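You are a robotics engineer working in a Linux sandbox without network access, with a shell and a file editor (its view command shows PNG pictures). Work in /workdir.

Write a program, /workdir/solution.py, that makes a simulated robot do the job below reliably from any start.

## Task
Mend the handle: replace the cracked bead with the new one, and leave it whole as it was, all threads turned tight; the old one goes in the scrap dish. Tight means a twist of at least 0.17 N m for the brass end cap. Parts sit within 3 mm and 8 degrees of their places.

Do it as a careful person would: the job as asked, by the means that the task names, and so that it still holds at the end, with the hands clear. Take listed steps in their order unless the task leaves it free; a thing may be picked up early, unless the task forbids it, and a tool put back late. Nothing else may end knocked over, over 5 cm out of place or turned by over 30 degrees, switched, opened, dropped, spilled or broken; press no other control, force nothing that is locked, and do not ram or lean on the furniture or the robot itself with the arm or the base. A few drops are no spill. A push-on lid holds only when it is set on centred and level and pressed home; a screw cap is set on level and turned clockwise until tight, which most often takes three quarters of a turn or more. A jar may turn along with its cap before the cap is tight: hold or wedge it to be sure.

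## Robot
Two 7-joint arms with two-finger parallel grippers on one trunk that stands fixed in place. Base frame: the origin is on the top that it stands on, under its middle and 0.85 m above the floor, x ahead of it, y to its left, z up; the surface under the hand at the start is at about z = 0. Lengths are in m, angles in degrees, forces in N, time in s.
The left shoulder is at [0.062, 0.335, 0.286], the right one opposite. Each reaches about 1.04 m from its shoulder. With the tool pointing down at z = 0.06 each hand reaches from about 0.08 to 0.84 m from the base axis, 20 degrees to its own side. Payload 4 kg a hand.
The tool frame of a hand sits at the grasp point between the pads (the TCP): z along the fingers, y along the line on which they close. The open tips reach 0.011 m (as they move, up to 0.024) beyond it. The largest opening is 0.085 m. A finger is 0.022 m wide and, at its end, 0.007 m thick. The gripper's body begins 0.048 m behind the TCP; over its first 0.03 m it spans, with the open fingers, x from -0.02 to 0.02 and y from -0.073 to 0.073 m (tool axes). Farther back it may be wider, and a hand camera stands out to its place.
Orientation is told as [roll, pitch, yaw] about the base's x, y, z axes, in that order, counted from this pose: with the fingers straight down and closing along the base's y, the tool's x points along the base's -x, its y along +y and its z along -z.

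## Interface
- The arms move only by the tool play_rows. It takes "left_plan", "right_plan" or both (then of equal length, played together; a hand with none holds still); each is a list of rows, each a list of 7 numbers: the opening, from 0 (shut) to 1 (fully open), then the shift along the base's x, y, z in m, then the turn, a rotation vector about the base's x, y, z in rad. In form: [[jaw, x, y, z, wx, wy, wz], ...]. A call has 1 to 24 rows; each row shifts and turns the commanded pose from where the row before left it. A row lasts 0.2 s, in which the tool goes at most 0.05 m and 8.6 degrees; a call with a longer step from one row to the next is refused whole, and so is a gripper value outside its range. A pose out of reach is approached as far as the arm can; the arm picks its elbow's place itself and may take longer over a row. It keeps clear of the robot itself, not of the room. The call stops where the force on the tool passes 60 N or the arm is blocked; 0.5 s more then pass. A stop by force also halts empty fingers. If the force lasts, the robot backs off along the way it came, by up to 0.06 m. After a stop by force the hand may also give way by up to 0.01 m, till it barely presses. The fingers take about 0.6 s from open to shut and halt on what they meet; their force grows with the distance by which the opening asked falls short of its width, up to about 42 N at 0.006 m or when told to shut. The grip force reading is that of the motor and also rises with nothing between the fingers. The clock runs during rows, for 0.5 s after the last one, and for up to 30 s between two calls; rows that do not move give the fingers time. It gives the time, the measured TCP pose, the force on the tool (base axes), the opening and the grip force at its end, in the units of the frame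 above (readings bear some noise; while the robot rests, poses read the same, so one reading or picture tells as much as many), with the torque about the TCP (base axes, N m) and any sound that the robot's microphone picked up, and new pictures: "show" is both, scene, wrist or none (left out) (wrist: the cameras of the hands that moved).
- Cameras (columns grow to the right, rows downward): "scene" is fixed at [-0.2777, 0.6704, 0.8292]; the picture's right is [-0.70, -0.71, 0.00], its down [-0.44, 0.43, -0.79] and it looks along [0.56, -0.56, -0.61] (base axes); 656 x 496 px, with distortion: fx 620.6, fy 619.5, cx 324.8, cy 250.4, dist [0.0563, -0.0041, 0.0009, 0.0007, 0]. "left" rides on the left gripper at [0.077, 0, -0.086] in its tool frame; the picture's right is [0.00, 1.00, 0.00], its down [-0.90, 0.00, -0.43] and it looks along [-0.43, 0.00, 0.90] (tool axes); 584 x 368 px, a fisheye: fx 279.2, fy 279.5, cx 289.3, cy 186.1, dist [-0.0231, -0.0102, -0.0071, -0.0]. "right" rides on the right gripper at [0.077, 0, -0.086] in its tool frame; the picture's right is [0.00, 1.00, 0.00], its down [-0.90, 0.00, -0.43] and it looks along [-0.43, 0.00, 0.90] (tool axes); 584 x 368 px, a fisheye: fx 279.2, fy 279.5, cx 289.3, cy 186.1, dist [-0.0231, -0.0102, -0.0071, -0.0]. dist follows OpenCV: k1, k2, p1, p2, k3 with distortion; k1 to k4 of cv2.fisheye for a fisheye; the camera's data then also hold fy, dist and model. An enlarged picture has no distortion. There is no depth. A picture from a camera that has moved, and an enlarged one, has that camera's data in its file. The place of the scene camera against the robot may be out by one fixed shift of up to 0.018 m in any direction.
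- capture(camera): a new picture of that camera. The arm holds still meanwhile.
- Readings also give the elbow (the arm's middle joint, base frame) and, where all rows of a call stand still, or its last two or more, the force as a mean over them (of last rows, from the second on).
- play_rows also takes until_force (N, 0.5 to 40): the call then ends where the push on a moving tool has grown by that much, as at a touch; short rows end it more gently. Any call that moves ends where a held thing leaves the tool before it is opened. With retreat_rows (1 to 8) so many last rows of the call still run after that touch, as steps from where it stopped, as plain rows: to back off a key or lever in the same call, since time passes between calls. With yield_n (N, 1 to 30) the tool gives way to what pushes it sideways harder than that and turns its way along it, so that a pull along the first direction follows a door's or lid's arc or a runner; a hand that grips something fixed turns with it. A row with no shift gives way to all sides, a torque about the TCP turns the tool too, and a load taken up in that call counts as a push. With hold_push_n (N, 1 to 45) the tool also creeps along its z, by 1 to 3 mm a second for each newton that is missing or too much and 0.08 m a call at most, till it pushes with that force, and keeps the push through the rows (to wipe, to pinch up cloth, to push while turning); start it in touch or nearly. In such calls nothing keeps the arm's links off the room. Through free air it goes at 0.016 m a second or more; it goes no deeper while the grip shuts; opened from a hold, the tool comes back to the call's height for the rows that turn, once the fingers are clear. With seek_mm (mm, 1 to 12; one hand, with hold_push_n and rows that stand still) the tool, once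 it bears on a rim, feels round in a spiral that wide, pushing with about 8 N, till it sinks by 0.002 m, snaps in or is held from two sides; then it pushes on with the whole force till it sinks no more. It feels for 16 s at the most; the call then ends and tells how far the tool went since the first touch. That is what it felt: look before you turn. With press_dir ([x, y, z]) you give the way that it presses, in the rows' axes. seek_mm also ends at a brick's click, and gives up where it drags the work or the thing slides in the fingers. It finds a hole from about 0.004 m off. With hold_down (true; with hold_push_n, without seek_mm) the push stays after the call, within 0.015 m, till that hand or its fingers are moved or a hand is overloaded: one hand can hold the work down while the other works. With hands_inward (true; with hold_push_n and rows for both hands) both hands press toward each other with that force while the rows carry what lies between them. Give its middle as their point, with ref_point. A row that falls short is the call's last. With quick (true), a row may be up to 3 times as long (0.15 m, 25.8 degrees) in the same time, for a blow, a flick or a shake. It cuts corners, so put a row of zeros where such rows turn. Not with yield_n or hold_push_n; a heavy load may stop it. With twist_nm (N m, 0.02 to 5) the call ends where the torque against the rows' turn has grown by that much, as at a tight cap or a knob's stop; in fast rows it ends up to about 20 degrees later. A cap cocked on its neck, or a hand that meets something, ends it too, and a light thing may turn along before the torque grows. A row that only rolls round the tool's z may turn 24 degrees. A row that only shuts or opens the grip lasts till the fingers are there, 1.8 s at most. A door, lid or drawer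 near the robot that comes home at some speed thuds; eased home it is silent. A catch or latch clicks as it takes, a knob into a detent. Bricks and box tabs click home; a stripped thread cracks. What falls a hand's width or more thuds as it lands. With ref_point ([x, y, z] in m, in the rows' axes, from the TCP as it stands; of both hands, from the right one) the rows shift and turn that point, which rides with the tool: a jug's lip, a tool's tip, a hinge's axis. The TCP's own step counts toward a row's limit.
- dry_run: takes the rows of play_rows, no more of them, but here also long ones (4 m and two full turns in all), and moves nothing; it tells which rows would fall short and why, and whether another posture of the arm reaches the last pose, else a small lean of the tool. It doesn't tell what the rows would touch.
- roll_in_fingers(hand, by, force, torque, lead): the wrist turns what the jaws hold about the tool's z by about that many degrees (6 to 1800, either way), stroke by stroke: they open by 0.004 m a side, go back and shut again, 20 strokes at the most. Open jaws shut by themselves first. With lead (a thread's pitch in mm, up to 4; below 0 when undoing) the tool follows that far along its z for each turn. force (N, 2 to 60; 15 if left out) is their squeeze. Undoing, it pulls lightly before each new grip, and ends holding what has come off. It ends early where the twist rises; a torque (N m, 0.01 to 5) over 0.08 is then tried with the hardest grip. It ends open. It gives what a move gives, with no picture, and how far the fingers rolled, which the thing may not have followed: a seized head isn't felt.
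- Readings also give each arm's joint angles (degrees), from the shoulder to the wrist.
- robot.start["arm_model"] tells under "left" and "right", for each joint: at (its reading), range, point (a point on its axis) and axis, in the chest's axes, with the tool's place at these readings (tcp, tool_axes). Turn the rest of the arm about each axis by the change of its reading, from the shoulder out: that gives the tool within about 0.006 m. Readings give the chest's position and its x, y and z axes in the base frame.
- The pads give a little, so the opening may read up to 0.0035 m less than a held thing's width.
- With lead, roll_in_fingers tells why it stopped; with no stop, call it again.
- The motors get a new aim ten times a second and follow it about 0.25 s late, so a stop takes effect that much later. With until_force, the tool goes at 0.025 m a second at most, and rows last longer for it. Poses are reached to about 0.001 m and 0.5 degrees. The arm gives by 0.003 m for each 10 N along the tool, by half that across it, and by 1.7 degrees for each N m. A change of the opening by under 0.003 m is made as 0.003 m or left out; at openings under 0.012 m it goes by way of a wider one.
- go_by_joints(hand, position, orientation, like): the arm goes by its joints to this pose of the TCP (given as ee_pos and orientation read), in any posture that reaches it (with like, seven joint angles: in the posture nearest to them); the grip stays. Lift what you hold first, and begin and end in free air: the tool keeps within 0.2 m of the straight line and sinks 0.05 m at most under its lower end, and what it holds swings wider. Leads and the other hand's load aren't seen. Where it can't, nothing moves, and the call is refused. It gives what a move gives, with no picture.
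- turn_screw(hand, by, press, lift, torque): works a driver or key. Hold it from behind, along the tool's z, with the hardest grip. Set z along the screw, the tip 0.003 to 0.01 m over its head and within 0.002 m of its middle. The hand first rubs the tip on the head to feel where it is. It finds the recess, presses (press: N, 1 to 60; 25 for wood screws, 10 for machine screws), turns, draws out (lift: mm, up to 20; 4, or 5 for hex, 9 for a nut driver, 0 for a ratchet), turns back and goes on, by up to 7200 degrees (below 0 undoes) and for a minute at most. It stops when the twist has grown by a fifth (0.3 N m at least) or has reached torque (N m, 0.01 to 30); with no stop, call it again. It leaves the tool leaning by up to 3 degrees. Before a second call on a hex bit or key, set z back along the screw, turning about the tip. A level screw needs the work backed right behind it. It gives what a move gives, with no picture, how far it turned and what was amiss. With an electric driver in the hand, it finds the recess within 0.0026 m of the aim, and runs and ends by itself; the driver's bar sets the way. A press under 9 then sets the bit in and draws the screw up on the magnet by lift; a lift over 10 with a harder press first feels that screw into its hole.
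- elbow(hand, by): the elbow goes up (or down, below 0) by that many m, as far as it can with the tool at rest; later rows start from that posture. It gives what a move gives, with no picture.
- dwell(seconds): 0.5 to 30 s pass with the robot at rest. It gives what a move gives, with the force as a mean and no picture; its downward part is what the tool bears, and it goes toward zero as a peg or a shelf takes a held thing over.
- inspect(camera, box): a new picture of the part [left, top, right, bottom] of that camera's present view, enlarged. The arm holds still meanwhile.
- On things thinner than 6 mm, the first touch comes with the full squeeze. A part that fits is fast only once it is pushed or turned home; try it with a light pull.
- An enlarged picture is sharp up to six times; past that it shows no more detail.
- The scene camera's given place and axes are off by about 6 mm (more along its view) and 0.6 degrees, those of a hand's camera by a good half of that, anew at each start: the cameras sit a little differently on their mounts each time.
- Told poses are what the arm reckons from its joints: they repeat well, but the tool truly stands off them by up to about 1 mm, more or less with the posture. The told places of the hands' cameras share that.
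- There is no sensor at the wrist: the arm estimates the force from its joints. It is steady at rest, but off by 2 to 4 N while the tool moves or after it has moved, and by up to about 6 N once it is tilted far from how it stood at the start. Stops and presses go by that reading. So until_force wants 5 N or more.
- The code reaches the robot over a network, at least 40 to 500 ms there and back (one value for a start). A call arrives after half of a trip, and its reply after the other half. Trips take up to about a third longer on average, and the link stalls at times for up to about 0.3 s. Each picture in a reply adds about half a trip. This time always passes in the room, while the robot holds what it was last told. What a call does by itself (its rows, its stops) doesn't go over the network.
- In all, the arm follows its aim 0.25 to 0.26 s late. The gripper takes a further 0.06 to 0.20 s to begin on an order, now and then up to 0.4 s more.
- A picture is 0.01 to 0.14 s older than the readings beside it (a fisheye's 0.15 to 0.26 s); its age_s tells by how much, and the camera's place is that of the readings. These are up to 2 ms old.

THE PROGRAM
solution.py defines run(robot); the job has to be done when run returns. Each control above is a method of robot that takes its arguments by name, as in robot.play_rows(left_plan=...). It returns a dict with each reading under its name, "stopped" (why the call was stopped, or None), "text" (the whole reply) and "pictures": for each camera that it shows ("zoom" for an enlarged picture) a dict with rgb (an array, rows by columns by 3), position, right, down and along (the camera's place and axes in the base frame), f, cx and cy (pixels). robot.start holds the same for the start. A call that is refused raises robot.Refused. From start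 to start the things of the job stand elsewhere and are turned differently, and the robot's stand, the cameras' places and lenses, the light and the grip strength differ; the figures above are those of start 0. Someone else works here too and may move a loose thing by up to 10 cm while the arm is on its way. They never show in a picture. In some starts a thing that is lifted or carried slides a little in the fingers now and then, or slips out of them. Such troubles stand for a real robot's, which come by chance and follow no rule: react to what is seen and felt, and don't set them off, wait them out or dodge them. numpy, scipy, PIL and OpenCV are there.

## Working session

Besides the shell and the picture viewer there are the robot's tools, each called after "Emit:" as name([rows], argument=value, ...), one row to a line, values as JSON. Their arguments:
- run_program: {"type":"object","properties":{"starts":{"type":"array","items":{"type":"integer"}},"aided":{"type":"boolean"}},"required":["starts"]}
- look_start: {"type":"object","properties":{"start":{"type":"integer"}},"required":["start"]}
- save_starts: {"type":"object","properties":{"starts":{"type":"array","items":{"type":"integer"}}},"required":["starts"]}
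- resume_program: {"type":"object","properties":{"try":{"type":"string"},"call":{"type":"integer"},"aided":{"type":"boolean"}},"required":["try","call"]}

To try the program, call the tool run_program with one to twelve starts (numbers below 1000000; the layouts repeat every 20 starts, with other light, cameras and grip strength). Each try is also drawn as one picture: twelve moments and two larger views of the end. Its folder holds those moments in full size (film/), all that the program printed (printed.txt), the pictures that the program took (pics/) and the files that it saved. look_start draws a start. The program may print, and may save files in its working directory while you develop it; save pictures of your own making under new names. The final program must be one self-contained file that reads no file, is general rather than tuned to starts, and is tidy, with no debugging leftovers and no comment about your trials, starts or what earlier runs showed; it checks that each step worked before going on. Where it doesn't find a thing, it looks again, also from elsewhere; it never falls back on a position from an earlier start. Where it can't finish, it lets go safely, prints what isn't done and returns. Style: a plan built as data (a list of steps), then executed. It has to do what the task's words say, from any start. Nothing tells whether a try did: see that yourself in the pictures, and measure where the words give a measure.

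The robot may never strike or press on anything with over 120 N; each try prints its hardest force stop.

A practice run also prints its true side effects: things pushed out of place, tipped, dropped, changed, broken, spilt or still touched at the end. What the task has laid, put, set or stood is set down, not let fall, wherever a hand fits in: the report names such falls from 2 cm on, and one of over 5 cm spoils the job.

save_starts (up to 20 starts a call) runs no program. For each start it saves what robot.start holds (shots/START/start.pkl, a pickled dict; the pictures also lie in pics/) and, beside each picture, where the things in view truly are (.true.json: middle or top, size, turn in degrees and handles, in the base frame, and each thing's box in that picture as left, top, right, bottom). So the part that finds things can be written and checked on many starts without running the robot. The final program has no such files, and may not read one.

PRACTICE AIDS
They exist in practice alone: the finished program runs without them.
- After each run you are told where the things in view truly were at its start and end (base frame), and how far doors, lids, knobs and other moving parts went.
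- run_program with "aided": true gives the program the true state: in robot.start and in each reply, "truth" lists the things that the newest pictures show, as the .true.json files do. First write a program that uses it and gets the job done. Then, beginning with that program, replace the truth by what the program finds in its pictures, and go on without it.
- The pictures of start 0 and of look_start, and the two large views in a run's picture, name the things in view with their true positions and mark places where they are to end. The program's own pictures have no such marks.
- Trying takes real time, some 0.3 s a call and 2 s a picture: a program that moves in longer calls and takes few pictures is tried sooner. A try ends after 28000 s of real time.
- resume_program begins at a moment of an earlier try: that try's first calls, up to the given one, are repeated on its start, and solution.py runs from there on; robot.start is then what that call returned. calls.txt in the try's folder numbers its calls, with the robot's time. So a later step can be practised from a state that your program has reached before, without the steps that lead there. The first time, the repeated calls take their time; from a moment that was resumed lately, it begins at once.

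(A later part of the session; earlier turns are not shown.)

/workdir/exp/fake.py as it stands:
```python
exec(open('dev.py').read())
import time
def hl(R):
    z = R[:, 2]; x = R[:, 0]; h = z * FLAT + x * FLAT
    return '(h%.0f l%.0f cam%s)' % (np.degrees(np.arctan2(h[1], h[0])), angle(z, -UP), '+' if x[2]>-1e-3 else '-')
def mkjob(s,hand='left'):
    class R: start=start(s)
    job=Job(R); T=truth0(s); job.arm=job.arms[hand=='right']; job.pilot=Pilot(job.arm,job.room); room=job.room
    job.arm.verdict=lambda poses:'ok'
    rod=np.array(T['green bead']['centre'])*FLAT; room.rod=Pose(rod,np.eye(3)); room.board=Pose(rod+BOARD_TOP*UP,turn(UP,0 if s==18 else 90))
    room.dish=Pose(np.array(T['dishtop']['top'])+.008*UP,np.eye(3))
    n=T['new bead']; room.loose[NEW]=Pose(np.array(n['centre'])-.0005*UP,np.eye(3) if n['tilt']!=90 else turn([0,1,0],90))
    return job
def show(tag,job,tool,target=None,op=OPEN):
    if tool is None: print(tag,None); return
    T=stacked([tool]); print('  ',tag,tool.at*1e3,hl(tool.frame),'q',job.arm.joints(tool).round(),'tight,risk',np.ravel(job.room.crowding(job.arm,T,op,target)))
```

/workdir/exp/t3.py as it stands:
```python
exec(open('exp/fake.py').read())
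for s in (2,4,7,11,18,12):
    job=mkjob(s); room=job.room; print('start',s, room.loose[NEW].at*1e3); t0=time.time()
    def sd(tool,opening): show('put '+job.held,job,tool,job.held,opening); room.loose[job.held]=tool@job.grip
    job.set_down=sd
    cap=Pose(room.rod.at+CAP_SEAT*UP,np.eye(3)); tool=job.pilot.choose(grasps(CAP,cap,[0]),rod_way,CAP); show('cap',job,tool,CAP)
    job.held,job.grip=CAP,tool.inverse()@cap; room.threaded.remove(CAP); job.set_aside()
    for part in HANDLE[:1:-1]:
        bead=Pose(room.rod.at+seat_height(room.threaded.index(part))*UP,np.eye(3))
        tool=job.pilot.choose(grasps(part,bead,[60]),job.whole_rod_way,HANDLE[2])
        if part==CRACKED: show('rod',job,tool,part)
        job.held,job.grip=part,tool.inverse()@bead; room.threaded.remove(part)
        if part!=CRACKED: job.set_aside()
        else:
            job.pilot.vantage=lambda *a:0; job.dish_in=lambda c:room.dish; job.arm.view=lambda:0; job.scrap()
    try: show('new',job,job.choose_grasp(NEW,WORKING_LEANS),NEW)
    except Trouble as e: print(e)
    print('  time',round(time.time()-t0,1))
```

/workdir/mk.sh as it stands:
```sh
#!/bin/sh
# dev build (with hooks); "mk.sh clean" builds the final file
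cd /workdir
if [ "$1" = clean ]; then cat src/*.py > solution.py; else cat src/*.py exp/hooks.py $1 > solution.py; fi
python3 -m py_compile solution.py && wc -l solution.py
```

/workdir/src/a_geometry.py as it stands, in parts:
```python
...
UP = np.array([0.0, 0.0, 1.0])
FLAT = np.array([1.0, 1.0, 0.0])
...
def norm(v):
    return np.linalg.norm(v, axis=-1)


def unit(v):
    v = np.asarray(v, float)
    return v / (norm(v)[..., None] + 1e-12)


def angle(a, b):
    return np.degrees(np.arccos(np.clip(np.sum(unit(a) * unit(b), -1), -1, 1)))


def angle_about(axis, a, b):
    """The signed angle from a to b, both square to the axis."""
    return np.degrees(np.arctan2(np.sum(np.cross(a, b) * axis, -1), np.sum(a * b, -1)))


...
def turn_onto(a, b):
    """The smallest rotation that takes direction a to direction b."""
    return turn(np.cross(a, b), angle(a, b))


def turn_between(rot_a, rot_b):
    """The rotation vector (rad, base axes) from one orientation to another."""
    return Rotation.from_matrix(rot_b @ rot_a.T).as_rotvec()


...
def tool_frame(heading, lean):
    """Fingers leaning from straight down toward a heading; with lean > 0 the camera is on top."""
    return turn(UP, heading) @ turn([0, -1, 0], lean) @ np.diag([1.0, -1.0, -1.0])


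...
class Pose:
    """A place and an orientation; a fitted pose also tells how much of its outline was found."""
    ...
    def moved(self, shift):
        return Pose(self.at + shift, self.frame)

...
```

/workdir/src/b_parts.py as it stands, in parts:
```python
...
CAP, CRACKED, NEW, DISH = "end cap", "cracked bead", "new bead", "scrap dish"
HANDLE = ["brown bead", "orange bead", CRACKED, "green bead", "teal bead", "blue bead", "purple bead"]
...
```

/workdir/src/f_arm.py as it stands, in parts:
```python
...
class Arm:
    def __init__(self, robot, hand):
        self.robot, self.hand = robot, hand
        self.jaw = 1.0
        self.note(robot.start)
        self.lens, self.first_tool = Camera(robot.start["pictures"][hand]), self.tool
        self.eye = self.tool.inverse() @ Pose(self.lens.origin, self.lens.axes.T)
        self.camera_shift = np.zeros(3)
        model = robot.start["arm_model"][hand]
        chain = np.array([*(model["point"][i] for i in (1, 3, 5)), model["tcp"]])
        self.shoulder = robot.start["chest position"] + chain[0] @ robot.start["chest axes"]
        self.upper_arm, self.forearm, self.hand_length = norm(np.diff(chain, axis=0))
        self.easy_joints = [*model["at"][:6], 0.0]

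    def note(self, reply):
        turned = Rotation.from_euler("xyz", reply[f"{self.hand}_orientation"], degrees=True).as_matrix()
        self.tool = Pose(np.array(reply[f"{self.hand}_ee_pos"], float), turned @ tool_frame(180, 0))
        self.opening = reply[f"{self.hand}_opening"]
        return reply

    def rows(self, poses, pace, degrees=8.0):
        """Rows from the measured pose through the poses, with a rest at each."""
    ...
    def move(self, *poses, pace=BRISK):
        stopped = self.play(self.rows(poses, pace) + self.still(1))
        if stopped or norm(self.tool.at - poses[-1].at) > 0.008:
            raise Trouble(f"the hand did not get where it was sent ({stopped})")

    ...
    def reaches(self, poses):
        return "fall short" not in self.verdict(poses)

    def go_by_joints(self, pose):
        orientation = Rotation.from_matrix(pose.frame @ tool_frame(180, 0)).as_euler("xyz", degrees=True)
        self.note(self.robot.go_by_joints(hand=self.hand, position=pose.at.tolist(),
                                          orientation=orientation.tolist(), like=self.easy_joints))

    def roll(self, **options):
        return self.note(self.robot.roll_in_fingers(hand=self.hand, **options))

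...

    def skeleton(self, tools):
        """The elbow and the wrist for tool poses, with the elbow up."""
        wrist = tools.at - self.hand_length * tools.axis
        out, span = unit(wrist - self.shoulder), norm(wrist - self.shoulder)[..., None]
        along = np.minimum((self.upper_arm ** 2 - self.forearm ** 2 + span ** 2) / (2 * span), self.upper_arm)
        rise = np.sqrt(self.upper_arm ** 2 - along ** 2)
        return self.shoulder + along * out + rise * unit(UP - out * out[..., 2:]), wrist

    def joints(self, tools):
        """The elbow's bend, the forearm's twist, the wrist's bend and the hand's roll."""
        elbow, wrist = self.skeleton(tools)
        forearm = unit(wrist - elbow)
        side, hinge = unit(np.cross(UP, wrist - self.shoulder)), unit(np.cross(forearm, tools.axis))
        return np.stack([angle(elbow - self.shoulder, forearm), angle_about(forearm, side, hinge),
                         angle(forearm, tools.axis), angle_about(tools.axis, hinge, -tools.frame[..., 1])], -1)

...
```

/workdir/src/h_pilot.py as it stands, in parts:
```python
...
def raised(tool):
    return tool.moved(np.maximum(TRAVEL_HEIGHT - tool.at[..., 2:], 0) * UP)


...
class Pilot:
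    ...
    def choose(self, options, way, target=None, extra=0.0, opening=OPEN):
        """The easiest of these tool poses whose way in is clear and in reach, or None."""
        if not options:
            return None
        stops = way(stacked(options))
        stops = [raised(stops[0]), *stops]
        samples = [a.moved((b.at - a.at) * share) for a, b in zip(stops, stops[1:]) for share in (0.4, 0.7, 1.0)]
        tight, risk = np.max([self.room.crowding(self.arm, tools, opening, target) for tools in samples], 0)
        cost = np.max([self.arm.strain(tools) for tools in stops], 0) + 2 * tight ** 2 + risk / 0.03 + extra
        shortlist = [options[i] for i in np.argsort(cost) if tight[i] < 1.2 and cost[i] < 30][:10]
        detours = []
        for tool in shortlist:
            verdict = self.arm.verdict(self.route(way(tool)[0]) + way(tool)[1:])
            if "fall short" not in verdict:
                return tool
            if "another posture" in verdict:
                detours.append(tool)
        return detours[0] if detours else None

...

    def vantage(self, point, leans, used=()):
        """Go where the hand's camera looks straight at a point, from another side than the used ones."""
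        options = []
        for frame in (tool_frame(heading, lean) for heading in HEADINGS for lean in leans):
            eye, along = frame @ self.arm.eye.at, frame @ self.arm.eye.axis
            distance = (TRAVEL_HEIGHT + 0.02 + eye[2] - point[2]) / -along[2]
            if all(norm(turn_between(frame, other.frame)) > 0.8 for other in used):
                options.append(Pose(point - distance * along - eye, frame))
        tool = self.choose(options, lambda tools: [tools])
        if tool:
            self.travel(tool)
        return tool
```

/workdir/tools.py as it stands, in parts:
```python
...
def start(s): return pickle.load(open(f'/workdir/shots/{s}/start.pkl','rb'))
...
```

```bash
cd /workdir && python3 - <<'EOF'
a=open('src/f_arm.py').read()
i=a.index('    def skeleton')
a=a[:i]+'''    def joints(self, tools, swing=0.0):
        """For tool poses: the elbow's bend, the forearm's twist, the wrist's bend and the hand's roll.

        The elbow is taken to be up, or swung sideways from there by so many degrees.
        """
        wrist = tools.at - self.hand_length * tools.axis - self.shoulder
        out, span = unit(wrist), norm(wrist)[..., None]
        level = unit(np.cross(UP, out))
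        hinge = np.cos(np.radians(swing)) * level + np.sin(np.radians(swing)) * np.cross(out, level)
        along = np.clip((self.upper_arm ** 2 - self.forearm ** 2 + span ** 2) / (2 * span), 0, self.upper_arm)
        elbow = along * out + np.sqrt(self.upper_arm ** 2 - along ** 2) * np.cross(out, hinge)
        forearm = unit(wrist - elbow)
        wrist_hinge = unit(np.cross(forearm, tools.axis))
        return np.stack([angle(elbow, forearm), angle_about(forearm, hinge, wrist_hinge), angle(forearm, tools.axis),
                         angle_about(tools.axis, wrist_hinge, -tools.frame[..., 1])], -1)

    def strain(self, tools):
        """Near 0 in the middle of the joints' ranges, and 1 or more where one of them ends."""
        shares = {swing: (self.joints(tools, swing) - [80, 0, 65, 0]) / [58, 150, 46, 168] for swing in (-30, -15, 0, 15, 30)}
        return np.min([np.sum(0.15 * share ** 2 + share ** 12, -1) + (swing / 45) ** 2 for swing, share in shares.items()], 0)


'''
open('src/f_arm.py','w').write(a)
a=open('src/h_pilot.py').read()
a=a.replace('''        cost = np.max([self.arm.strain(tools) for tools in stops], 0) + 2 * tight ** 2 + risk / 0.03 + extra
''','''        strain = np.max([self.arm.strain(tools) for tools in stops], 0)
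        effort = (np.abs(self.arm.joints(stops[0])[:, 3] - self.arm.joints(self.arm.tool)[3]) / 300
                  + norm((stops[-1].at - self.arm.tool.at) * FLAT) / 0.4)
        cost = strain + effort + 2 * tight ** 2 + risk / 0.03 + extra
''')
open('src/h_pilot.py','w').write(a)
a=open('exp/t3.py').read()
a=a.replace("show('cap',job,tool,CAP)","show('cap',job,tool,CAP); job.arm.tool=tool").replace("        if part==CRACKED: show","        job.arm.tool=tool\n        if part in(CRACKED,HANDLE[-1]): show")
open('exp/t3.py','w').write(a)
EOF
python3 - < exp/t3.py
```

```text
start 2 [143.  201.   19.5]
   cap [208.     0.   243.55] (h170 l0 cam+) q [105.  -0.  63. 124.] tight,risk [0. 0.]
   put end cap [ 148.   -120.     34.85] (h160 l0 cam+) q [103.   0.  36. 121.] tight,risk [0.48 0.  ]
   rod [217.81   1.73 219.45] (h-170 l60 cam+) q [ 92. -37.  95. 150.] tight,risk [0. 0.]
   put purple bead [127.36  93.41  31.75] (h-160 l60 cam+) q [ 123.  -46.   59. -178.] tight,risk [0.83 0.  ]
   put blue bead [187.96 120.    31.75] (h180 l60 cam+) q [104. -26.  73. 173.] tight,risk [0.58 0.  ]
   put teal bead [228.64 176.59  31.75] (h20 l60 cam+) q [138.  64.  49. 159.] tight,risk [0.6 0. ]
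   put green bead [247.36  93.41  31.75] (h-160 l60 cam+) q [101. -34.  74. 169.] tight,risk [0.08 0.03]
   rod [217.81   1.73 135.45] (h-170 l60 cam+) q [ 94. -37.  87. 156.] tight,risk [0. 0.]
   put cracked bead [ 234.62 -147.02   35.75] (h-150 l60 cam+) q [ 86. -59.  73. 151.] tight,risk [0.63 0.  ]
   new [151.81 201.    33.39] (h180 l50 cam+) q [124. -21.  54. 178.] tight,risk [0.33 0.  ]
  time 1.5
start 4 [51.  83.  10.5]
   cap [208.     0.   243.55] (h170 l0 cam+) q [105.  -0.  63. 124.] tight,risk [0. 0.]
   put end cap [ 148.   -120.     34.85] (h160 l0 cam+) q [103.   0.  36. 121.] tight,risk [0.48 0.  ]
   rod [217.81   1.73 219.45] (h-170 l60 cam+) q [ 91. -37.  96. 150.] tight,risk [0. 0.]
   put purple bead [127.96 150.    31.75] (h180 l60 cam+) q [116. -28.  64. 178.] tight,risk [0.13 0.  ]
   put blue bead [187.96 150.    31.75] (h180 l60 cam+) q [106. -22.  72. 174.] tight,risk [0.13 0.  ]
   put teal bead [247.36  93.41  31.75] (h-160 l60 cam+) q [101. -34.  74. 169.] tight,risk [0.08 0.03]
   put green bead [155.63  96.4   31.75] (h-140 l60 cam+) q [ 130.  -57.   54. -170.] tight,risk [0.65 0.  ]
   rod [217.81   1.73 135.45] (h-170 l60 cam+) q [ 93. -37.  87. 156.] tight,risk [0. 0.]
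   put cracked bead [ 234.62 -147.02   35.75] (h-150 l60 cam+) q [ 85. -58.  73. 151.] tight,risk [0.63 0.  ]
   new [59.81 83.   24.39] (h180 l50 cam+) q [125. -45.  51. 178.] tight,risk [1.02 0.  ]
  time 1.6
start 7 [ 99.  172.   19.5]
   cap [208.    50.   243.55] (h180 l0 cam+) q [113.   0.  61. 117.] tight,risk [0. 0.]
   put end cap [148.   -70.    34.85] (h180 l0 cam+) q [113.   0.  29. 102.] tight,risk [0.48 0.  ]
   rod [217.81  51.73 219.45] (h-170 l60 cam+) q [ 98. -33.  94. 155.] tight,risk [0. 0.]
   put purple bead [299.73 220.19  31.75] (h100 l60 cam+) q [  99.   24.   77. -171.] tight,risk [0.21 0.  ]
   put blue bead [217.96 170.    31.75] (h180 l60 cam+) q [103. -19.  75. 174.] tight,risk [0.4 0. ]
   put teal bead [277.36 143.41  31.75] (h-160 l60 cam+) q [ 99. -28.  77. 170.] tight,risk [0.   0.05]
   put green bead [187.36 233.41  31.75] (h-160 l60 cam+) q [118. -21.  62. 179.] tight,risk [0.71 0.04]
   rod [217.81  51.73 135.45] (h-170 l60 cam+) q [100. -33.  85. 161.] tight,risk [0. 0.]
   put cracked bead [234.62 -97.02  35.75] (h-150 l60 cam+) q [ 93. -57.  71. 157.] tight,risk [0.63 0.  ]
   new [107.81 172.    33.39] (h180 l50 cam+) q [ 129.  -30.   49. -179.] tight,risk [0.42 0.  ]
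  time 1.2
start 11 [139.  256.   10.5]
   cap [208.     0.   243.55] (h170 l0 cam+) q [106.   0.  63. 123.] tight,risk [0. 0.]
   put end cap [ 148.   -120.     34.85] (h160 l0 cam+) q [103.   0.  36. 121.] tight,risk [0.48 0.  ]
   rod [217.81   1.73 219.45] (h-170 l60 cam+) q [ 92. -37.  95. 150.] tight,risk [0. 0.]
   put purple bead [127.96 150.    31.75] (h180 l60 cam+) q [117. -28.  63. 178.] tight,risk [0.13 0.  ]
   put blue bead [187.96 150.    31.75] (h180 l60 cam+) q [107. -23.  72. 174.] tight,risk [0.13 0.  ]
   put teal bead [247.36  93.41  31.75] (h-160 l60 cam+) q [102. -35.  74. 169.] tight,risk [0.08 0.03]
   put green bead [155.63  96.4   31.75] (h-140 l60 cam+) q [ 131.  -58.   54. -169.] tight,risk [0.65 0.  ]
   rod [217.81   1.73 135.45] (h-170 l60 cam+) q [ 94. -37.  87. 156.] tight,risk [0. 0.]
   put cracked bead [ 234.62 -147.02   35.75] (h-150 l60 cam+) q [ 86. -59.  73. 151.] tight,risk [0.63 0.  ]
   new [148.81 254.27  22.75] (h170 l60 cam+) q [118. -10.  61. 180.] tight,risk [0.13 0.  ]
  time 1.7
start 18 [690.  427.   10.5]
   cap [650.   242.   243.55] (h110 l0 cam+) q [  55.    0.   82. -119.] tight,risk [0. 0.]
   put end cap [560.   302.    34.85] (h120 l0 cam+) q [  95.   -0.   40. -124.] tight,risk [0.48 0.  ]
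   rod [646.59 232.64 219.45] (h70 l60 cam+) q [  67.   57.   87. -124.] tight,risk [0. 0.]
   put purple bead [822.37 175.6   31.75] (h40 l60 cam+) q [  54.   76.   57. -121.] tight,risk [0. 0.]
   put blue bead [825.02 323.38  31.75] (h60 l60 cam+) q [  43.   68.   67. -117.] tight,risk [0.13 0.  ]
   put teal bead [795.02 263.38  31.75] (h60 l60 cam+) q [  45.   66.   71. -119.] tight,risk [0.49 0.  ]
   put green bead [762.37 145.6   31.75] (h40 l60 cam+) q [  65.   77.   60. -130.] tight,risk [0. 0.]
   rod [646.59 232.64 135.45] (h70 l60 cam+) q [  69.   57.   82. -132.] tight,risk [0. 0.]
   put cracked bead [499.73 221.81  35.75] (h-100 l60 cam+) q [ 92. -54.  73. 157.] tight,risk [0.53 0.  ]
   new [681.38 422.02  22.75] (h30 l60 cam+) q [ 115.  141.   56. -177.] tight,risk [0.39 0.  ]
  time 1.8
start 12 [80.  44.  13.5]
   cap [208.     0.   243.55] (h170 l0 cam+) q [105.  -0.  63. 124.] tight,risk [0. 0.]
   put end cap [ 148.   -120.     34.85] (h160 l0 cam+) q [103.   0.  36. 121.] tight,risk [0.48 0.  ]
   rod [217.81   1.73 219.45] (h-170 l60 cam+) q [ 92. -37.  95. 150.] tight,risk [0. 0.]
   put purple bead [127.96 150.    31.75] (h180 l60 cam+) q [117. -28.  63. 178.] tight,risk [0.13 0.  ]
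   put blue bead [187.96 150.    31.75] (h180 l60 cam+) q [107. -23.  72. 174.] tight,risk [0.13 0.  ]
   put teal bead [247.36  93.41  31.75] (h-160 l60 cam+) q [101. -34.  74. 169.] tight,risk [0.08 0.03]
   put green bead [247.36 153.41  31.75] (h-160 l60 cam+) q [104. -28.  73. 172.] tight,risk [0.   0.06]
   rod [217.81   1.73 135.45] (h-170 l60 cam+) q [ 94. -37.  87. 156.] tight,risk [0. 0.]
   put cracked bead [ 234.62 -147.02   35.75] (h-150 l60 cam+) q [ 86. -59.  73. 151.] tight,risk [0.63 0.  ]
the hand cannot get at the new bead
  time 1.6
```

```bash
cd /workdir && python3 - <<'EOF'
a=open('src/f_arm.py').read()
i=a.index('    def strain')
a=a[:i]+'''    def strain(self, tools):
        """Near 0 in the middle of the joints' ranges, and 1 or more where one ends or the hand must roll far."""
        costs = []
        for swing in (-30, -15, 0, 15, 30):
            joints = self.joints(tools, swing)
            share = (joints - [80, 0, 65, 0]) / [58, 150, 46, 168]
            costs.append(np.sum(0.15 * share ** 2 + share ** 12, -1) + (swing / 45) ** 2
                         + np.abs(joints[..., 3] - self.hand_roll) / 250)
        return np.min(costs, 0)


'''
a=a.replace('''        self.jaw = 1.0
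        self.note(robot.start)
''','''        model = robot.start["arm_model"][hand]
        self.roll_sense = np.sign(np.dot(model["axis"][6], model["tool_axes"][2]))
        self.jaw = 1.0
        self.note(robot.start)
''').replace('''        model = robot.start["arm_model"][hand]
        chain''','''        chain''')
a=a.replace('''        return reply

    def rows''','''        self.hand_roll = self.roll_sense * reply[f"{self.hand}_joint angles"][6]
        return reply

    def rows''')
open('src/f_arm.py','w').write(a)
a=open('src/h_pilot.py').read()
i=a.index('        effort = ('); j=a.index('    def vantage')
a=a[:i]+'''        cost = strain + 2 * tight ** 2 + risk / 0.03 + norm((stops[-1].at - self.arm.tool.at) * FLAT) / 0.4 + extra
        by_joints = None
        for tool in [options[i] for i in np.argsort(cost) if tight[i] < 1.2 and cost[i] < 30][:8]:
            for route in self.routes(way(tool)[0]):
                verdict = self.arm.verdict(route + way(tool)[1:])
                if "fall short" not in verdict:
                    return tool
                if "another posture" in verdict:
                    by_joints = by_joints or tool
        return by_joints

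    def routes(self, goal):
        """Ways to a goal over the handle's top: the straight one, and one that unwinds the wrist."""
        here = self.arm.tool
        if norm((goal.at - here.at) * FLAT) < 0.025 and norm(turn_between(here.frame, goal.frame)) < 0.3:
            return [[goal]]
        first, last = raised(here), raised(goal)
        middle = (first.at + last.at) / 2
        unwound = Pose(middle, turn_onto([1, 0, 0], (middle - self.arm.shoulder) * FLAT) @ tool_frame(0, 0))
        return [[first, last, goal], [first, unwound, last, goal]]

    def travel(self, goal):
        route = next((route for route in self.routes(goal) if self.arm.reaches(route)), None)
        if route is None:
            self.arm.move(raised(self.arm.tool))
            self.arm.go_by_joints(raised(goal).moved(0.05 * UP))
        self.arm.move(*route or [goal])

'''+a[j:]
open('src/h_pilot.py','w').write(a)
a=open('exp/t3.py').read()
a=a.replace("job.arm.tool=tool","job.arm.tool=tool; job.arm.hand_roll=job.arm.joints(tool)[3]").replace("(2,4,7,11,18,12)","(2,4,7,18)")
open('exp/t3.py','w').write(a)
EOF
python3 - < exp/t3.py; ./mk.sh
```

```text
start 2 [143.  201.   19.5]
   cap [208.     0.   243.55] (h170 l0 cam+) q [105.  -0.  63. 124.] tight,risk [0. 0.]
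   put end cap [ 148.   -120.     34.85] (h160 l0 cam+) q [103.   0.  36. 121.] tight,risk [0.48 0.  ]
   rod [217.81   1.73 219.45] (h-170 l60 cam+) q [ 92. -37.  95. 150.] tight,risk [0. 0.]
   put purple bead [127.36  93.41  31.75] (h-160 l60 cam+) q [ 123.  -46.   59. -178.] tight,risk [0.83 0.  ]
   put blue bead [187.96 120.    31.75] (h180 l60 cam+) q [104. -26.  73. 173.] tight,risk [0.58 0.  ]
   put teal bead [228.64 176.59  31.75] (h20 l60 cam+) q [138.  64.  49. 159.] tight,risk [0.6 0. ]
   put green bead [247.36  93.41  31.75] (h-160 l60 cam+) q [101. -34.  74. 169.] tight,risk [0.08 0.03]
   rod [217.81   1.73 135.45] (h-170 l60 cam+) q [ 94. -37.  87. 156.] tight,risk [0. 0.]
   put cracked bead [ 234.62 -147.02   35.75] (h-150 l60 cam+) q [ 86. -59.  73. 151.] tight,risk [0.63 0.  ]
   new [151.81 201.    33.39] (h180 l50 cam+) q [124. -21.  54. 178.] tight,risk [0.33 0.  ]
  time 1.4
start 4 [51.  83.  10.5]
   cap [208.     0.   243.55] (h170 l0 cam+) q [105.  -0.  63. 124.] tight,risk [0. 0.]
   put end cap [ 148.   -120.     34.85] (h160 l0 cam+) q [103.   0.  36. 121.] tight,risk [0.48 0.  ]
   rod [217.81   1.73 219.45] (h-170 l60 cam+) q [ 91. -37.  96. 150.] tight,risk [0. 0.]
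   put purple bead [127.96 150.    31.75] (h180 l60 cam+) q [116. -28.  64. 178.] tight,risk [0.13 0.  ]
   put blue bead [187.96 150.    31.75] (h180 l60 cam+) q [106. -22.  72. 174.] tight,risk [0.13 0.  ]
   put teal bead [247.36  93.41  31.75] (h-160 l60 cam+) q [101. -34.  74. 169.] tight,risk [0.08 0.03]
   put green bead [155.63  96.4   31.75] (h-140 l60 cam+) q [ 130.  -57.   54. -170.] tight,risk [0.65 0.  ]
   rod [217.81   1.73 135.45] (h-170 l60 cam+) q [ 93. -37.  87. 156.] tight,risk [0. 0.]
   put cracked bead [ 234.62 -147.02   35.75] (h-150 l60 cam+) q [ 85. -58.  73. 151.] tight,risk [0.63 0.  ]
   new [59.81 83.   24.39] (h180 l50 cam+) q [125. -45.  51. 178.] tight,risk [1.02 0.  ]
  time 1.7
start 7 [ 99.  172.   19.5]
   cap [208.    50.   243.55] (h170 l0 cam+) q [113.   0.  61. 127.] tight,risk [0. 0.]
   put end cap [ 148.   -100.     34.85] (h160 l0 cam+) q [107.   0.  33. 121.] tight,risk [0.48 0.  ]
   rod [217.81  51.73 219.45] (h-170 l60 cam+) q [ 98. -33.  94. 155.] tight,risk [0. 0.]
   put purple bead [299.73 220.19  31.75] (h100 l60 cam+) q [  99.   24.   77. -171.] tight,risk [0.21 0.  ]
   put blue bead [217.96 170.    31.75] (h180 l60 cam+) q [103. -19.  75. 174.] tight,risk [0.4 0. ]
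   put teal bead [277.36 143.41  31.75] (h-160 l60 cam+) q [ 99. -28.  77. 170.] tight,risk [0.   0.05]
   put green bead [187.36 233.41  31.75] (h-160 l60 cam+) q [118. -21.  62. 179.] tight,risk [0.71 0.04]
   rod [217.81  51.73 135.45] (h-170 l60 cam+) q [100. -33.  85. 161.] tight,risk [0. 0.]
   put cracked bead [234.62 -97.02  35.75] (h-150 l60 cam+) q [ 93. -57.  71. 157.] tight,risk [0.63 0.  ]
   new [107.81 172.    33.39] (h180 l50 cam+) q [ 129.  -30.   49. -179.] tight,risk [0.42 0.  ]
  time 1.3
start 18 [690.  427.   10.5]
   cap [650.   242.   243.55] (h120 l0 cam+) q [  55.    0.   82. -129.] tight,risk [0. 0.]
   put end cap [560.   302.    34.85] (h120 l0 cam+) q [  95.   -0.   40. -124.] tight,risk [0.48 0.  ]
   rod [646.59 232.64 219.45] (h70 l60 cam+) q [  67.   57.   87. -124.] tight,risk [0. 0.]
   put purple bead [822.37 205.6   31.75] (h40 l60 cam+) q [  59.   80.   55. -124.] tight,risk [0.13 0.  ]
   put blue bead [825.02 323.38  31.75] (h60 l60 cam+) q [  43.   68.   67. -117.] tight,risk [0.13 0.  ]
   put teal bead [820.64 148.59  31.75] (h20 l60 cam+) q [  74.  104.   42. -138.] tight,risk [0. 0.]
   put green bead [762.37 145.6   31.75] (h40 l60 cam+) q [  65.   77.   60. -130.] tight,risk [0. 0.]
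   rod [646.59 232.64 135.45] (h70 l60 cam+) q [  69.   57.   82. -132.] tight,risk [0. 0.]
   put cracked bead [499.73 221.81  35.75] (h-100 l60 cam+) q [ 92. -54.  73. 157.] tight,risk [0.53 0.  ]
   new [681.38 422.02  22.75] (h30 l60 cam+) q [ 115.  141.   56. -177.] tight,risk [0.39 0.  ]
  time 1.9
1246 solution.py
```

```bash
cd /workdir && python3 - <<'EOF'
a=open('src/h_pilot.py').read()
a=a.replace('''        cost = strain + 2 * tight ** 2 + risk / 0.03 + norm((stops[-1].at - self.arm.tool.at) * FLAT) / 0.4 + extra
''','''        here = self.arm.tool
        effort = norm((stops[-1].at - here.at) * FLAT) / 0.4 + norm(turn_between(here.frame, stops[-1].frame)) / 2.5
        cost = strain + effort + 2 * tight ** 2 + risk / 0.03 + extra
''')
open('src/h_pilot.py','w').write(a)
EOF
python3 - < exp/t3.py | cut -c1-62 | head -33 | awk '{printf "%s%s", $0, (NR%2?"   ":"\n")}'; ./mk.sh
```

```text
start 2 [143.  201.   19.5]      cap [208.     0.   243.55] (h180 l0 cam+) q [105.  -0.  63.
   put end cap [ 148.   -120.     34.85] (h180 l0 cam+) q [103      rod [217.81   1.73 219.45] (h-170 l60 cam+) q [ 92. -37.  9
   put purple bead [127.36  93.41  31.75] (h-160 l60 cam+) q [      put blue bead [187.96 120.    31.75] (h180 l60 cam+) q [104
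   put teal bead [247.36  93.41  31.75] (h-160 l60 cam+) q [10      put green bead [228.64 176.59  31.75] (h20 l60 cam+) q [138
   rod [217.81   1.73 135.45] (h-170 l60 cam+) q [ 94. -37.  8      put cracked bead [ 234.62 -147.02   35.75] (h-150 l60 cam+)
   new [151.81 201.    33.39] (h180 l50 cam+) q [124. -21.  54     time 1.5
start 4 [51.  83.  10.5]      cap [208.     0.   243.55] (h180 l0 cam+) q [105.  -0.  63.
   put end cap [ 148.   -120.     34.85] (h180 l0 cam+) q [103      rod [217.81   1.73 219.45] (h-170 l60 cam+) q [ 91. -37.  9
   put purple bead [127.96 150.    31.75] (h180 l60 cam+) q [1      put blue bead [187.96 150.    31.75] (h180 l60 cam+) q [106
   put teal bead [247.36  93.41  31.75] (h-160 l60 cam+) q [10      put green bead [155.63  96.4   31.75] (h-140 l60 cam+) q [ 
   rod [217.81   1.73 135.45] (h-170 l60 cam+) q [ 93. -37.  8      put cracked bead [ 234.62 -147.02   35.75] (h-150 l60 cam+)
   new [59.81 83.   24.39] (h180 l50 cam+) q [125. -45.  51. 1     time 1.7
start 7 [ 99.  172.   19.5]      cap [208.    50.   243.55] (h180 l0 cam+) q [113.   0.  61.
   put end cap [148.   -70.    34.85] (h180 l0 cam+) q [113.        rod [217.81  51.73 219.45] (h-170 l60 cam+) q [ 98. -33.  9
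   put purple bead [187.96 230.    31.75] (h180 l60 cam+) q [1      put blue bead [299.73 220.19  31.75] (h100 l60 cam+) q [  9
   put teal bead [217.96 170.    31.75] (h180 l60 cam+) q [103      put green bead [277.36 143.41  31.75] (h-160 l60 cam+) q [ 
   rod [217.81  51.73 135.45] (h-170 l60 cam+) q [100. -33.  8   1248 solution.py
```

Emit:
run_program(starts=[2,4,7,18], aided=true)

```text
start 2: the program ran to its end; ended at 593 s after 285 calls; force stops 0; side effects: bead purple is still touched; picture: runs/012_start2/film.png
truly, at the start (base frame, m): brown bead middle [0.208, 0.0, 0.081], turned -90.0 degrees; orange bead middle [0.208, 0.0, 0.102], turned -90.0 degrees; new bead middle [0.143, 0.201, 0.02], turned -39.0 degrees; green bead middle [0.208, 0.0, 0.144], turned -90.0 degrees; teal bead middle [0.208, 0.0, 0.165], turned -90.0 degrees; blue bead middle [0.208, 0.0, 0.186], turned -90.0 degrees; purple bead middle [0.208, 0.0, 0.207], turned -90.0 degrees; brass end cap middle [0.208, 0.0, 0.235], turned -90.0 degrees; cracked bead middle [0.208, 0.0, 0.123], turned -90.0 degrees; scrap dish top [0.238, -0.14, 0.013], turned -90.0 degrees; label printer power switch middle [0.64, -0.21, 0.073], turned to -7.0 degrees (shut -7.0, open 7.0); eyelet press lever middle [0.395, -0.48, 0.299], turned to -0.0 degrees (shut 0.0, open 50.0); parcel scale tare button middle [0.614, -0.095, 0.019], slid to -0.0 (shut 0.0, open 0.002); label printer print button middle [0.64, -0.305, 0.07], slid to -0.0 (shut 0.0, open 0.002); scrap dish middle [0.238, -0.14, 0.019], turned -90.0 degrees; label printer lid middle [0.716, -0.26, 0.095], turned to -0.0 degrees (shut 0.0, open 100.0)
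truly, at the end (base frame, m): brown bead middle [0.208, 0.001, 0.081], turned -91.0 degrees; orange bead middle [0.208, 0.001, 0.102], turned -91.0 degrees; new bead middle [0.207, 0.0, 0.123], turned -39.0 degrees; green bead middle [0.208, 0.0, 0.144], turned -71.0 degrees; teal bead middle [0.207, 0.0, 0.165], turned 77.0 degrees; blue bead middle [0.208, 0.001, 0.186], turned -68.0 degrees; purple bead middle [0.205, 0.002, 0.257], turned 62.0 degrees; brass end cap middle [0.146, -0.118, 0.026], turned -50.0 degrees; cracked bead middle [0.238, -0.14, 0.024], turned -118.0 degrees; scrap dish top [0.238, -0.14, 0.013], turned -90.0 degrees; handle vice middle [0.212, 0.0, 0.119], turned -90.0 degrees; eyelet press lever middle [0.395, -0.48, 0.299], turned to -0.0 degrees (shut 0.0, open 50.0); mending board middle [0.208, 0.0, 0.005], turned -90.0 degrees; scrap dish middle [0.238, -0.14, 0.019], turned -90.0 degrees; eyelet press ram middle [0.42, -0.48, 0.109], slid to -0.0 (shut 0.0, open 0.022); work table second drawer middle [0.125, 0.145, -0.146], slid to 0.0 (shut 0.0, open 0.296)
truly, parts that move: label printer power switch turns from -7 (shut) to 7 (open) degrees: -7 at the start, -7 to -7 on the way, -7 at the end; eyelet press lever turns from 0 (shut) to 50 (open) degrees: -0 at the start, -0 to -0 on the way, -0 at the end; parcel scale tare button slides from 0 (shut) to 2 (open) mm: -0 at the start, -0 to -0 on the way, -0 at the end; label printer print button slides from 0 (shut) to 2 (open) mm: -0 at the start, -0 to -0 on the way, -0 at the end; label printer lid turns from 0 (shut) to 100 (open) degrees: -0 at the start, -0 to -0 on the way, -0 at the end; eyelet press ram slides from 0 (shut) to 22 (open) mm: -0 at the start, -0 to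 -0 on the way, -0 at the end; work table second drawer slides from 0 (shut) to 296 (open) mm: 0 at the start, 0 to 0 on the way, 0 at the end
move purple bead rod : the purple bead does not go down the rod
move purple bead rod : the purple bead does not go down the rod
move purple bead rod : the purple bead does not go down the rod
move purple bead rod : the purple bead does not go down the rod
not done: move purple bead rod
calls 285 real 1211

start 4: the program ran to its end; ended at 729 s after 302 calls; force stops 0; side effects: none; picture: runs/012_start4/film.png
truly, at the start (base frame, m): brown bead middle [0.208, 0.0, 0.081], turned -90.0 degrees; orange bead middle [0.208, 0.0, 0.102], turned -90.0 degrees; new bead middle [0.051, 0.083, 0.011], turned 114.0 degrees; green bead middle [0.208, 0.0, 0.144], turned -90.0 degrees; teal bead middle [0.208, 0.0, 0.165], turned -90.0 degrees; blue bead middle [0.208, 0.0, 0.186], turned -90.0 degrees; purple bead middle [0.208, 0.0, 0.207], turned -90.0 degrees; brass end cap middle [0.208, 0.0, 0.235], turned -90.0 degrees; cracked bead middle [0.208, 0.0, 0.123], turned -90.0 degrees; scrap dish top [0.238, -0.14, 0.013], turned -90.0 degrees; eyelet press lever middle [0.395, -0.48, 0.299], turned to -0.0 degrees (shut 0.0, open 50.0); eyelet press ram middle [0.42, -0.48, 0.109], slid to -0.0 (shut 0.0, open 0.022); label printer power switch middle [0.64, -0.21, 0.073], turned to -7.0 degrees (shut -7.0, open 7.0); label printer print button middle [0.64, -0.305, 0.07], slid to -0.0 (shut 0.0, open 0.002); scrap dish middle [0.238, -0.14, 0.019], turned -90.0 degrees; bag handle leaflet middle [0.711, 0.28, 0.133], turned -91.0 degrees
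truly, at the end (base frame, m): brown bead middle [0.208, 0.001, 0.081], turned -90.0 degrees; orange bead middle [0.208, 0.001, 0.102], turned -90.0 degrees; new bead middle [0.209, 0.0, 0.123], turned 114.0 degrees; green bead middle [0.208, 0.001, 0.144], turned -70.0 degrees; teal bead middle [0.209, 0.0, 0.165], turned -80.0 degrees; blue bead middle [0.208, 0.001, 0.186], turned -80.0 degrees; purple bead middle [0.208, 0.001, 0.207], turned 62.0 degrees; brass end cap middle [0.208, 0.0, 0.235], turned -53.0 degrees; cracked bead middle [0.239, -0.156, 0.024], turned -80.0 degrees; scrap dish top [0.238, -0.14, 0.013], turned -90.0 degrees; eyelet press lever middle [0.395, -0.48, 0.299], turned to -0.0 degrees (shut 0.0, open 50.0); handle vice middle [0.212, 0.0, 0.119], turned -90.0 degrees; mending board middle [0.208, 0.0, 0.005], turned -90.0 degrees; scrap dish middle [0.238, -0.14, 0.019], turned -90.0 degrees; eyelet press ram middle [0.42, -0.48, 0.109], slid to -0.0 (shut 0.0, open 0.022)
truly, parts that move: eyelet press lever turns from 0 (shut) to 50 (open) degrees: -0 at the start, -0 to -0 on the way, -0 at the end; eyelet press ram slides from 0 (shut) to 22 (open) mm: -0 at the start, -0 to -0 on the way, -0 at the end; label printer power switch turns from -7 (shut) to 7 (open) degrees: -7 at the start, -7 to -7 on the way, -7 at the end; label printer print button slides from 0 (shut) to 2 (open) mm: -0 at the start, -0 to -0 on the way, -0 at the end; work table second drawer slides from 0 (shut) to 296 (open) mm: 0 at the start, 0 to 0 on the way, 0 at the end; work table third drawer slides from 0 (shut) to 296 (open) mm: 0 at the start, 0 to 0 on the way, 0 at the end; parcel scale tare button slides from 0 (shut) to 2 (open) mm: -0 at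 the start, -0 to -0 on the way, -0 at the end
move new bead rod : the new bead does not go down the rod
move new bead rod : the new bead does not go down the rod
move teal bead rod : the teal bead does not go down the rod
move blue bead rod : the blue bead does not go down the rod
calls 302 real 1767

start 7: the program ran to its end; ended at 667 s after 294 calls; force stops 0; side effects: none; picture: runs/012_start7/film.png
truly, at the start (base frame, m): brown bead middle [0.208, 0.05, 0.081], turned -90.0 degrees; orange bead middle [0.208, 0.05, 0.102], turned -90.0 degrees; new bead middle [0.099, 0.172, 0.02], turned -71.0 degrees; green bead middle [0.208, 0.05, 0.144], turned -90.0 degrees; teal bead middle [0.208, 0.05, 0.165], turned -90.0 degrees; blue bead middle [0.208, 0.05, 0.186], turned -90.0 degrees; purple bead middle [0.208, 0.05, 0.207], turned -90.0 degrees; brass end cap middle [0.208, 0.05, 0.235], turned -90.0 degrees; cracked bead middle [0.208, 0.05, 0.123], turned -90.0 degrees; scrap dish top [0.238, -0.09, 0.013], turned -90.0 degrees; eyelet press lever middle [0.395, -0.43, 0.299], turned to -0.0 degrees (shut 0.0, open 50.0)
truly, at the end (base frame, m): brown bead middle [0.208, 0.05, 0.081], turned -90.0 degrees; orange bead middle [0.208, 0.05, 0.102], turned -90.0 degrees; new bead middle [0.208, 0.051, 0.123], turned -69.0 degrees; green bead middle [0.208, 0.05, 0.144], turned -70.0 degrees; teal bead middle [0.209, 0.05, 0.165], turned 60.0 degrees; blue bead middle [0.208, 0.051, 0.186], turned 39.0 degrees; purple bead middle [0.208, 0.05, 0.207], turned -91.0 degrees; brass end cap middle [0.208, 0.05, 0.235], turned -67.0 degrees; cracked bead middle [0.225, -0.106, 0.024], turned -70.0 degrees; scrap dish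 top [0.238, -0.09, 0.013], turned -90.0 degrees; eyelet press lever middle [0.395, -0.43, 0.299], turned to -0.0 degrees (shut 0.0, open 50.0); handle vice middle [0.212, 0.05, 0.119], turned -90.0 degrees; mending board middle [0.208, 0.05, 0.005], turned -90.0 degrees; scrap dish middle [0.238, -0.09, 0.019], turned -90.0 degrees; eyelet press ram middle [0.42, -0.43, 0.109], slid to -0.0 (shut 0.0, open 0.022)
truly, parts that move: eyelet press lever turns from 0 (shut) to 50 (open) degrees: -0 at the start, -0 to -0 on the way, -0 at the end; eyelet press ram slides from 0 (shut) to 22 (open) mm: -0 at the start, -0 to -0 on the way, -0 at the end; work table second drawer slides from 0 (shut) to 296 (open) mm: 0 at the start, 0 to 0 on the way, 0 at the end; parcel scale tare button slides from 0 (shut) to 2 (open) mm: -0 at the start, -0 to -0 on the way, -0 at the end; label printer power switch turns from -7 (shut) to 7 (open) degrees: -7 at the start, -7 to -7 on the way, -7 at the end
move purple bead rod : the purple bead does not go down the rod
move purple bead rod : the purple bead does not go down the rod
calls 294 real 1705

start 18: the program ran to its end; ended at 28 s after 22 calls; force stops 0; side effects: none; picture: runs/012_start18/film.png
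truly, at the start (base frame, m): brown bead middle [0.65, 0.242, 0.081], turned -180.0 degrees; orange bead middle [0.65, 0.242, 0.102], turned 180.0 degrees; new bead middle [0.69, 0.427, 0.011], turned 27.0 degrees; green bead middle [0.65, 0.242, 0.144], turned -180.0 degrees; teal bead middle [0.65, 0.242, 0.165], turned -180.0 degrees; blue bead middle [0.65, 0.242, 0.186], turned -180.0 degrees; purple bead middle [0.65, 0.242, 0.207], turned -180.0 degrees; brass end cap middle [0.65, 0.242, 0.235], turned -180.0 degrees; cracked bead middle [0.65, 0.242, 0.123], turned 180.0 degrees; scrap dish top [0.51, 0.212, 0.013], turned 180.0 degrees; eyelet press lever middle [0.17, 0.055, 0.299], turned to -0.0 degrees (shut 0.0, open 50.0); eyelet press ram middle [0.17, 0.03, 0.109], slid to -0.0 (shut 0.0, open 0.022); label printer print button middle [0.345, -0.19, 0.07], slid to -0.0 (shut 0.0, open 0.002); label printer power switch middle [0.44, -0.19, 0.073], turned to -7.0 degrees (shut -7.0, open 7.0); label printer lid middle [0.39, -0.266, 0.095], turned to -0.0 degrees (shut 0.0, open 100.0)
truly, at the end (base frame, m): brown bead middle [0.65, 0.242, 0.081], turned -180.0 degrees; orange bead middle [0.65, 0.242, 0.102], turned 180.0 degrees; new bead middle [0.69, 0.427, 0.011], turned 27.0 degrees; green bead middle [0.65, 0.242, 0.144], turned -180.0 degrees; teal bead middle [0.65, 0.242, 0.165], turned -180.0 degrees; blue bead middle [0.65, 0.242, 0.186], turned -180.0 degrees; purple bead middle [0.65, 0.242, 0.207], turned -180.0 degrees; brass end cap middle [0.65, 0.242, 0.235], turned -180.0 degrees; cracked bead middle [0.65, 0.242, 0.123], turned 180.0 degrees; scrap dish top [0.51, 0.212, 0.013], turned 180.0 degrees; handle vice middle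 [0.65, 0.238, 0.119], turned 180.0 degrees; scrap dish middle [0.51, 0.212, 0.019], turned 180.0 degrees; mending board middle [0.65, 0.242, 0.005], turned 180.0 degrees; label printer plug middle [0.23, -0.399, 0.12], turned -180.0 degrees; label printer lid middle [0.39, -0.266, 0.095], turned to -0.0 degrees (shut 0.0, open 100.0); eyelet press lever middle [0.17, 0.055, 0.299], turned to -0.0 degrees (shut 0.0, open 50.0)
truly, parts that move: eyelet press lever turns from 0 (shut) to 50 (open) degrees: -0 at the start, -0 to -0 on the way, -0 at the end; eyelet press ram slides from 0 (shut) to 22 (open) mm: -0 at the start, -0 to -0 on the way, -0 at the end; label printer print button slides from 0 (shut) to 2 (open) mm: -0 at the start, -0 to -0 on the way, -0 at the end; label printer power switch turns from -7 (shut) to 7 (open) degrees: -7 at the start, -7 to -7 on the way, -7 at the end; label printer lid turns from 0 (shut) to 100 (open) degrees: -0 at the start, -0 to -0 on the way, -0 at the end
choose_hand : the hand did not get where it was sent (None)
choose_hand : the hand did not get where it was sent (None)
survey : the scrap dish is not in sight
survey : the scrap dish is not in sight
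survey : the scrap dish is not in sight
survey : the scrap dish is not in sight
not done: survey
calls 22 real 33
```

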